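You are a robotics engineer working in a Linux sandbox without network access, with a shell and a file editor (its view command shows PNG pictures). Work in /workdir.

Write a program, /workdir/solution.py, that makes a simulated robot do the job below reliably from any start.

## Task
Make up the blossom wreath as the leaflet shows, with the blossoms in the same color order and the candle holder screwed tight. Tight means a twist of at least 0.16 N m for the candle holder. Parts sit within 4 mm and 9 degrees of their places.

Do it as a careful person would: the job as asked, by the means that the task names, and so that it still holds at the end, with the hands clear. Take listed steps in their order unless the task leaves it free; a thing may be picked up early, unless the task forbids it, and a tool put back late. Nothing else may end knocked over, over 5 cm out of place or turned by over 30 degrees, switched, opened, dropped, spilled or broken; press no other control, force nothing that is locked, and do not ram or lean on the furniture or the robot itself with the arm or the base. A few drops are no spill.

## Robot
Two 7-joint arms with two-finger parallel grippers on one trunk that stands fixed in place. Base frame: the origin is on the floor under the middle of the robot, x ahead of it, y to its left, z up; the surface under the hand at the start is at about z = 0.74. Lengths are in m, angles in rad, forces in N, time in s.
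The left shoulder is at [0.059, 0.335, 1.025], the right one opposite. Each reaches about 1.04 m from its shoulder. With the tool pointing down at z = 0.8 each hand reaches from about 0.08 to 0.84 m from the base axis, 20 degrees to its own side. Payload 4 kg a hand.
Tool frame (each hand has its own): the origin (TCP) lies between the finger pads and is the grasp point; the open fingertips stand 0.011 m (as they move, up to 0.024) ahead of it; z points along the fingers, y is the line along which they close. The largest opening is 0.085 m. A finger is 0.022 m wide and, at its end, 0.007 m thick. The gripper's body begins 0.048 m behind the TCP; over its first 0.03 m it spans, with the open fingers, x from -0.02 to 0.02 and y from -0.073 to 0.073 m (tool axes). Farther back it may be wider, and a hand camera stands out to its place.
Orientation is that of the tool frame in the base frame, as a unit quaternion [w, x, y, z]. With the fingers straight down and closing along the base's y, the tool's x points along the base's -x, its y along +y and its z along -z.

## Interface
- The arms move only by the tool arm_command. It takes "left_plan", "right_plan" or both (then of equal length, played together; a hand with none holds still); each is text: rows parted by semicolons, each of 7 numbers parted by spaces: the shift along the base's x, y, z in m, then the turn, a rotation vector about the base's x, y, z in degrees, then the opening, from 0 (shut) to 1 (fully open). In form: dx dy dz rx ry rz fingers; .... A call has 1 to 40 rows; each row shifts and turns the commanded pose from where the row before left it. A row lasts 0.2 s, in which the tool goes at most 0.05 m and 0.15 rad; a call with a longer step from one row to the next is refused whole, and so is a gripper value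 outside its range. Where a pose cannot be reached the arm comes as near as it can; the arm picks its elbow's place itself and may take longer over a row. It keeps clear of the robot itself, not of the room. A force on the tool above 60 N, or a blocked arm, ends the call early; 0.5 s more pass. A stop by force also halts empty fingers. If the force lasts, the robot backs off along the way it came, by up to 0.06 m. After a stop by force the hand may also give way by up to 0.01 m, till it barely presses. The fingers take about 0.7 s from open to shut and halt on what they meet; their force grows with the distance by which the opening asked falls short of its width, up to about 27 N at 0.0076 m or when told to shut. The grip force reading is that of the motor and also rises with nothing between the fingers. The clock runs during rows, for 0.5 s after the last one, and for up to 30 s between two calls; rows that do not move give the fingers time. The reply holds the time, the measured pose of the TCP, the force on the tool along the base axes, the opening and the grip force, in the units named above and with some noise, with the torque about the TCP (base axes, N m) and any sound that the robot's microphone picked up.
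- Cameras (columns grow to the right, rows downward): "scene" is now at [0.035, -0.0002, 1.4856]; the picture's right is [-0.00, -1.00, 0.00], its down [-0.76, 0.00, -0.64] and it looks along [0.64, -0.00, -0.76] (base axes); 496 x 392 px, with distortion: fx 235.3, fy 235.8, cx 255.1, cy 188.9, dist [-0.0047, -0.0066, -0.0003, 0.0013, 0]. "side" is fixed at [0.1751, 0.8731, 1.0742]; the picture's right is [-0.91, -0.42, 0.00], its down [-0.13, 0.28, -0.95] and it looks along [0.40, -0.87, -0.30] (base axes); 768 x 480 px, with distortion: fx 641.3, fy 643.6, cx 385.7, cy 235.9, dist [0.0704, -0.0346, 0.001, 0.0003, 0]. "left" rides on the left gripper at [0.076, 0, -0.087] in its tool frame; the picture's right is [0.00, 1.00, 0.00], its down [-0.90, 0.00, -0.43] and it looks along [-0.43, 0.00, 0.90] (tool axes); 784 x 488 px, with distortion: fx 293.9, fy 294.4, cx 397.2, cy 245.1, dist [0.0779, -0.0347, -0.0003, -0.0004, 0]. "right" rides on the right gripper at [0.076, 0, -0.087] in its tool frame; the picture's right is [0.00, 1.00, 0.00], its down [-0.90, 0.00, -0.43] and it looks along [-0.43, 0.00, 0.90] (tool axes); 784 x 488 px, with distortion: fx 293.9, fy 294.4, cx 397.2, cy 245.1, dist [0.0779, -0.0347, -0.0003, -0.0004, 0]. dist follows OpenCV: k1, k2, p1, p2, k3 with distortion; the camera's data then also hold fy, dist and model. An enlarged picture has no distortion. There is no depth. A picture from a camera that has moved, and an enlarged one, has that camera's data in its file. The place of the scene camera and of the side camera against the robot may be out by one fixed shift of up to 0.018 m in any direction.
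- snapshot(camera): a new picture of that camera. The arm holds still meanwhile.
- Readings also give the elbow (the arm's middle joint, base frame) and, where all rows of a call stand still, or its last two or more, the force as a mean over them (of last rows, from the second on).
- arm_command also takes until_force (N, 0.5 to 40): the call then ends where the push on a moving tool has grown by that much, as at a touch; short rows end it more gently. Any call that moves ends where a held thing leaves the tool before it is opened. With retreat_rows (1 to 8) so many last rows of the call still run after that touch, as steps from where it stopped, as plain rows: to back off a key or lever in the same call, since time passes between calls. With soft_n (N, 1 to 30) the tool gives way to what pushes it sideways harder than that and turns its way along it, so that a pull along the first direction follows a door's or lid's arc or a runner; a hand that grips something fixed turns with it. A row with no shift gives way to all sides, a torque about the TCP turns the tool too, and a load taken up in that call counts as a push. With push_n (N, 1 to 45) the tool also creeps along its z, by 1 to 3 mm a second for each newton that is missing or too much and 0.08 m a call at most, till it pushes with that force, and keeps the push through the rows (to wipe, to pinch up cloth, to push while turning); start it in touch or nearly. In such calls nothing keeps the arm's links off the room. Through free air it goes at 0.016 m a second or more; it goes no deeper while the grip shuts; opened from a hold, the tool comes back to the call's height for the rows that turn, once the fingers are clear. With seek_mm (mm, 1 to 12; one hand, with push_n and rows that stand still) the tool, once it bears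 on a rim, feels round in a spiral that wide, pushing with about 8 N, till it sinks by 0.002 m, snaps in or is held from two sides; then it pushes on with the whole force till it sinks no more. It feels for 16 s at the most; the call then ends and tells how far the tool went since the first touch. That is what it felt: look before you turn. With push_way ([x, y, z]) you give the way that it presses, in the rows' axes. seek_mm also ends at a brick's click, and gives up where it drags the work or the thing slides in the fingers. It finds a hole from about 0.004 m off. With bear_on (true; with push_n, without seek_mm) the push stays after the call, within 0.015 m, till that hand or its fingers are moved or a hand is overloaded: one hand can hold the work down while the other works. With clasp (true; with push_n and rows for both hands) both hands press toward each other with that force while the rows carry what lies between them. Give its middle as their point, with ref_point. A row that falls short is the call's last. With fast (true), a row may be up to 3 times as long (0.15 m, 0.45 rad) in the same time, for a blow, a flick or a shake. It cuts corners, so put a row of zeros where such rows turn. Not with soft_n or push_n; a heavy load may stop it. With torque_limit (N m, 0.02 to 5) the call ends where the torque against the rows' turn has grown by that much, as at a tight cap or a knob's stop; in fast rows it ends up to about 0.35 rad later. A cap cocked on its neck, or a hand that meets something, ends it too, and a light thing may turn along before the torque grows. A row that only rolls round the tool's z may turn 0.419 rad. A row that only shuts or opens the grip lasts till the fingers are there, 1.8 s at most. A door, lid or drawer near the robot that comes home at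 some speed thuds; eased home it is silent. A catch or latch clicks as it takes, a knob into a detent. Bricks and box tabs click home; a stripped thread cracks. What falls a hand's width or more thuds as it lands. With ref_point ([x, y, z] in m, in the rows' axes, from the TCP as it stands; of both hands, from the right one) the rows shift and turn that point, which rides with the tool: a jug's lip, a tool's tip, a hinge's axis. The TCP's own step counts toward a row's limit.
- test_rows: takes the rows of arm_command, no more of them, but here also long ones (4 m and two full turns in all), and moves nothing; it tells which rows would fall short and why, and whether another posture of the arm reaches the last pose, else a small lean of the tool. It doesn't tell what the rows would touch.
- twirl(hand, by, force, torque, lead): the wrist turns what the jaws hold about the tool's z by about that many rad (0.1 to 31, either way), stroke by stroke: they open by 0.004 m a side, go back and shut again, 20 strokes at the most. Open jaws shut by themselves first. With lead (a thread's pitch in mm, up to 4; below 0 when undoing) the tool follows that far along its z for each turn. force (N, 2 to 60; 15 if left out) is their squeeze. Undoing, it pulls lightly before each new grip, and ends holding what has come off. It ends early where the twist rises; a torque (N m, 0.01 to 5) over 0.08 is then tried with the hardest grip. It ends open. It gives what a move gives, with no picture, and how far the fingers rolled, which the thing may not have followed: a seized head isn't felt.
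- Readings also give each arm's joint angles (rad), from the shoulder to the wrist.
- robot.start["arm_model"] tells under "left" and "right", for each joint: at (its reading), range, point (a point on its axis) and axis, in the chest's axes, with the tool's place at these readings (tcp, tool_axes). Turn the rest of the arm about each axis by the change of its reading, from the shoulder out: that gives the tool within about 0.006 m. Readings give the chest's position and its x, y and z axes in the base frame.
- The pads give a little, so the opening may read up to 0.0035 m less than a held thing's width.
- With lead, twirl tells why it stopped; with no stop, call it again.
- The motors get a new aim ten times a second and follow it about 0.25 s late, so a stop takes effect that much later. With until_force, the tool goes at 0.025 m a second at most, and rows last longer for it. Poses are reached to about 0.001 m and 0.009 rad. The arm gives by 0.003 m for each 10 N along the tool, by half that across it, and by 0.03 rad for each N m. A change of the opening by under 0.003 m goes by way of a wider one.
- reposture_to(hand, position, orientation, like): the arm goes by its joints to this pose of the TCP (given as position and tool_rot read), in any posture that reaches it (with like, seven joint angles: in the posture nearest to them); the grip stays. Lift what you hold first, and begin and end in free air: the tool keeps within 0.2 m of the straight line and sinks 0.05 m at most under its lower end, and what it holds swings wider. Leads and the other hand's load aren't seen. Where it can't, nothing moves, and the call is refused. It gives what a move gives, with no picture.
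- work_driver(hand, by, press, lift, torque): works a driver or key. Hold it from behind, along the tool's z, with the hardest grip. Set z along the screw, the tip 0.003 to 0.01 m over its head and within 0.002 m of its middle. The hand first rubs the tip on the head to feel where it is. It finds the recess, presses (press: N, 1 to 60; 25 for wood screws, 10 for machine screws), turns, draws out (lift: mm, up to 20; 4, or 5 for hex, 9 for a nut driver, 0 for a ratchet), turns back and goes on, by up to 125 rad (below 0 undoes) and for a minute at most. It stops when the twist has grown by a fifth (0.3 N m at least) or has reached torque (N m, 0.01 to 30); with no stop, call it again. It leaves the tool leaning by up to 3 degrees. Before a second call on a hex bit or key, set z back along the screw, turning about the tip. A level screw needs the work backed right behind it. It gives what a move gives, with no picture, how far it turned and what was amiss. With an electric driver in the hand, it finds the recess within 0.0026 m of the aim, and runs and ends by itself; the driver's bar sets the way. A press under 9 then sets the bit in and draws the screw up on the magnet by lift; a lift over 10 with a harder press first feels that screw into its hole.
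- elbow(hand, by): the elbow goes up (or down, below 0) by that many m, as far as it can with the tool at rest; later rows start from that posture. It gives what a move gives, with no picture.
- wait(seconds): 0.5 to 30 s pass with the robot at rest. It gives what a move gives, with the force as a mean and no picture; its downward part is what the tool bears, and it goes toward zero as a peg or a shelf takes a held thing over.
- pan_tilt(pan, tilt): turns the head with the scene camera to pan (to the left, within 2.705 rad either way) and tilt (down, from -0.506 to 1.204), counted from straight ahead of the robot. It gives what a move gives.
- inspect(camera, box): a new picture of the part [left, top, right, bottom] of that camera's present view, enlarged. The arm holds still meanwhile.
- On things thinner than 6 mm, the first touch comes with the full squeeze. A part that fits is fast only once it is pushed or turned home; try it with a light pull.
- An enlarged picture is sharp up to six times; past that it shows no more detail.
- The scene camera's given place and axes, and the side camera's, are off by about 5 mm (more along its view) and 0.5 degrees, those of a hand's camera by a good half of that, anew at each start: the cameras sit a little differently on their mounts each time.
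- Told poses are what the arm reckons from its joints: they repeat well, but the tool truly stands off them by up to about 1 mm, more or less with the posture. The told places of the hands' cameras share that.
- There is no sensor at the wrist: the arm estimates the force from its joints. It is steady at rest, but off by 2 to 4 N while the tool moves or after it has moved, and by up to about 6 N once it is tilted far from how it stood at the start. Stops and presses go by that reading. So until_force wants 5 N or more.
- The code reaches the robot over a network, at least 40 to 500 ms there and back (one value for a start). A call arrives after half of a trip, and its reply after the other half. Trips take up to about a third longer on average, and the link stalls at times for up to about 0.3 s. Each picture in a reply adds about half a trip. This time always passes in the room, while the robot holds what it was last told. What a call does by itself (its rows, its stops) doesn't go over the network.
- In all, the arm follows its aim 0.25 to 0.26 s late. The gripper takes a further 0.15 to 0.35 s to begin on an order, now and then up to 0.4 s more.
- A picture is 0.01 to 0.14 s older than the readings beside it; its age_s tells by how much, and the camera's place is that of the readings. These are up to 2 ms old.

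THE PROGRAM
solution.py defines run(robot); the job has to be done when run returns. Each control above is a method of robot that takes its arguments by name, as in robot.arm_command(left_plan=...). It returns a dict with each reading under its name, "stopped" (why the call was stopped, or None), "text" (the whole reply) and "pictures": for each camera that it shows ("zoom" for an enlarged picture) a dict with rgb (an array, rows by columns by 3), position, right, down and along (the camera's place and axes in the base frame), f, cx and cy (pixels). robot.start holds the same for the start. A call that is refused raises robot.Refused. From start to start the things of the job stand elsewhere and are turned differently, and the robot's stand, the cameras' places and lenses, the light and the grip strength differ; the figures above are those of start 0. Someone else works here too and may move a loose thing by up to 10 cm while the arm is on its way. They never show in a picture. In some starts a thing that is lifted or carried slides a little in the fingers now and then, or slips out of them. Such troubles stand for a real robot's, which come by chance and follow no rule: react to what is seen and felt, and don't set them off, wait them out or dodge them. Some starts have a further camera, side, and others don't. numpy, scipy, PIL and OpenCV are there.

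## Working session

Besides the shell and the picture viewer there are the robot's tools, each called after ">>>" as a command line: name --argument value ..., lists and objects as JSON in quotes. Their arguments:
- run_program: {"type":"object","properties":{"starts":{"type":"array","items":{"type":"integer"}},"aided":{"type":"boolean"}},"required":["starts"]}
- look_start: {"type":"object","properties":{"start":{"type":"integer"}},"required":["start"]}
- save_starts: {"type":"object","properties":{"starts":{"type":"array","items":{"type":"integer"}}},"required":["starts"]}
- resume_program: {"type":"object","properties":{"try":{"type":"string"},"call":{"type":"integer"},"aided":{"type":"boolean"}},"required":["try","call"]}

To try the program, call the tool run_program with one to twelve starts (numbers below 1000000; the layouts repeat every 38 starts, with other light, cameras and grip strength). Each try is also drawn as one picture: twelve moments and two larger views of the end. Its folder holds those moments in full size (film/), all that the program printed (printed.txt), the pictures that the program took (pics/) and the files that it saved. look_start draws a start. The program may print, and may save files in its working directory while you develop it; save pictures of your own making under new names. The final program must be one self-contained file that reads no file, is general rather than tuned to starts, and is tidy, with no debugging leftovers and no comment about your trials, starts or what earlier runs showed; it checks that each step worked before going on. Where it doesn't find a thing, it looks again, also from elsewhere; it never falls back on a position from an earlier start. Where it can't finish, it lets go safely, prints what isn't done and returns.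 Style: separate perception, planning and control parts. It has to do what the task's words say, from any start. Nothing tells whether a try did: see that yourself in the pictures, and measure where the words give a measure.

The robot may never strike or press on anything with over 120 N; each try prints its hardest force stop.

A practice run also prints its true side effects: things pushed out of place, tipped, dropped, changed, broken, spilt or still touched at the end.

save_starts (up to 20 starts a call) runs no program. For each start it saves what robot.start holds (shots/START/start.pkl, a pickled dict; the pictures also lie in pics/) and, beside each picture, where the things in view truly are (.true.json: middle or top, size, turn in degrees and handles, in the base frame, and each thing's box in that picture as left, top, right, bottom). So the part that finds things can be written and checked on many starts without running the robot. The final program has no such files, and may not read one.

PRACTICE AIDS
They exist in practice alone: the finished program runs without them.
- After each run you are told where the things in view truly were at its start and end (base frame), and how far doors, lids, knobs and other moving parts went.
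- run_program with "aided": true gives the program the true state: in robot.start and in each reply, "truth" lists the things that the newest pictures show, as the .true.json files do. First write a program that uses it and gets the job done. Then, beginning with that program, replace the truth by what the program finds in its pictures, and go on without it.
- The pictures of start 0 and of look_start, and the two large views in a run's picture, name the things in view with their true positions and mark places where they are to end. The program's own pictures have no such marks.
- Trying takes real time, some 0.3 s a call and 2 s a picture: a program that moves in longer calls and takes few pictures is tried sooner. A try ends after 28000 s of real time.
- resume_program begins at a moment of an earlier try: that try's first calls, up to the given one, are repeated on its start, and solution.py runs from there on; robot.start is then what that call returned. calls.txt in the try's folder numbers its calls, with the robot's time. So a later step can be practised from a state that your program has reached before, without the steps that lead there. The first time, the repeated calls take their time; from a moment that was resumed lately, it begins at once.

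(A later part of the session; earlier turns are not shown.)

View /workdir/v/a.png

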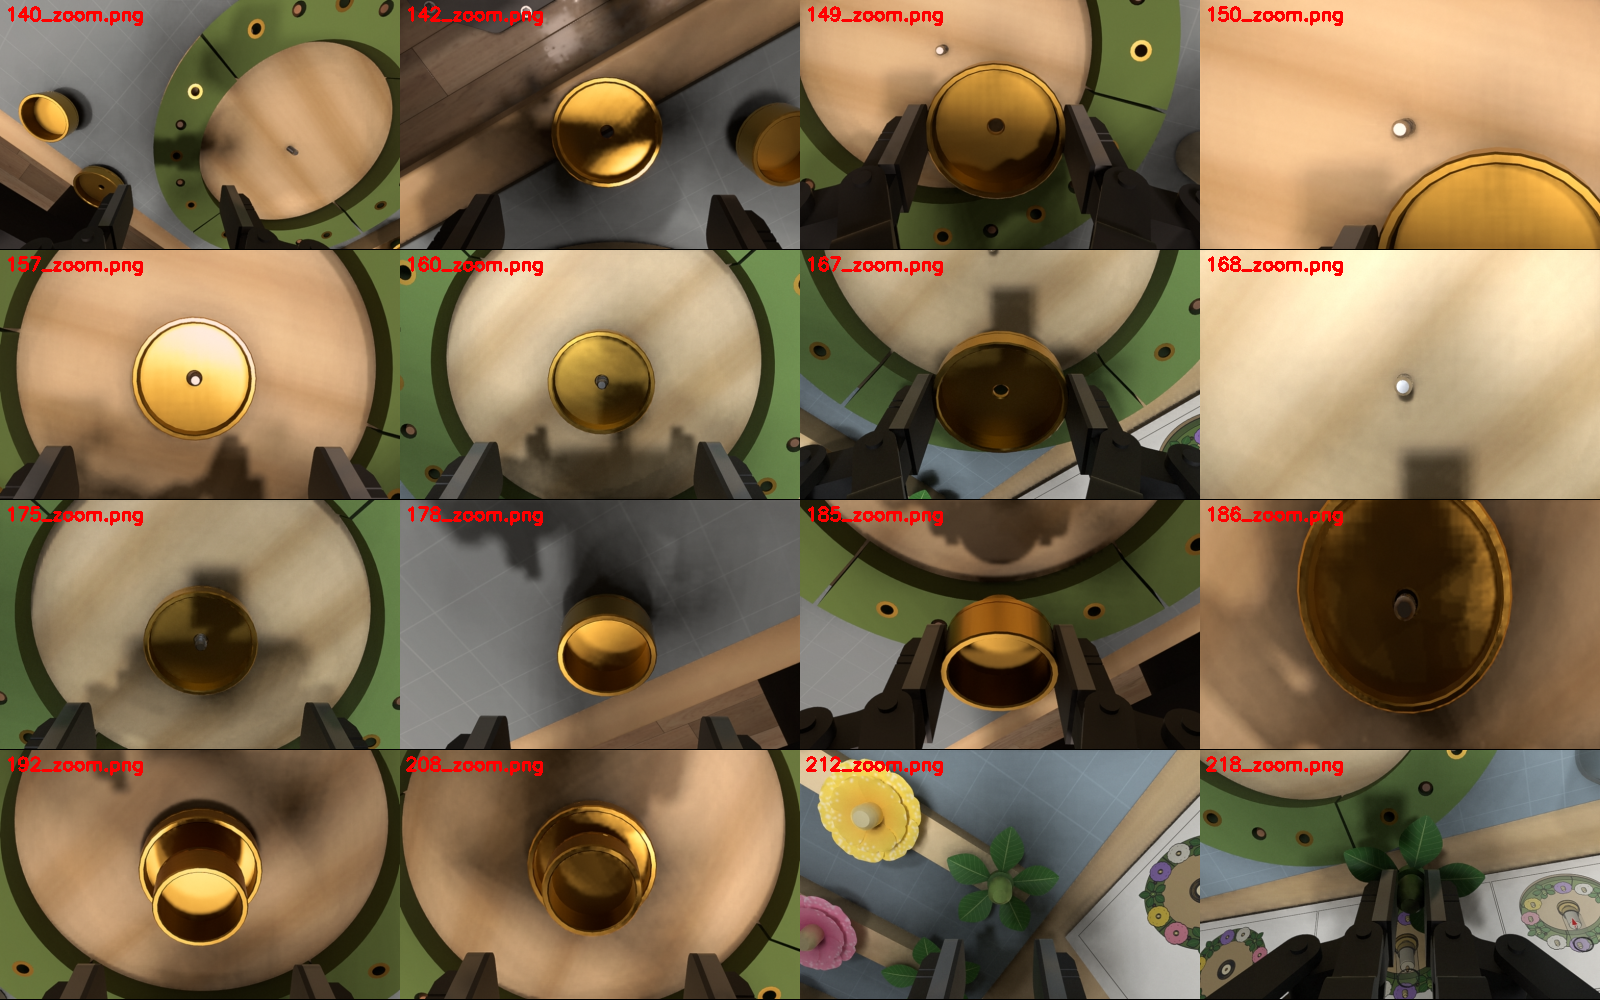

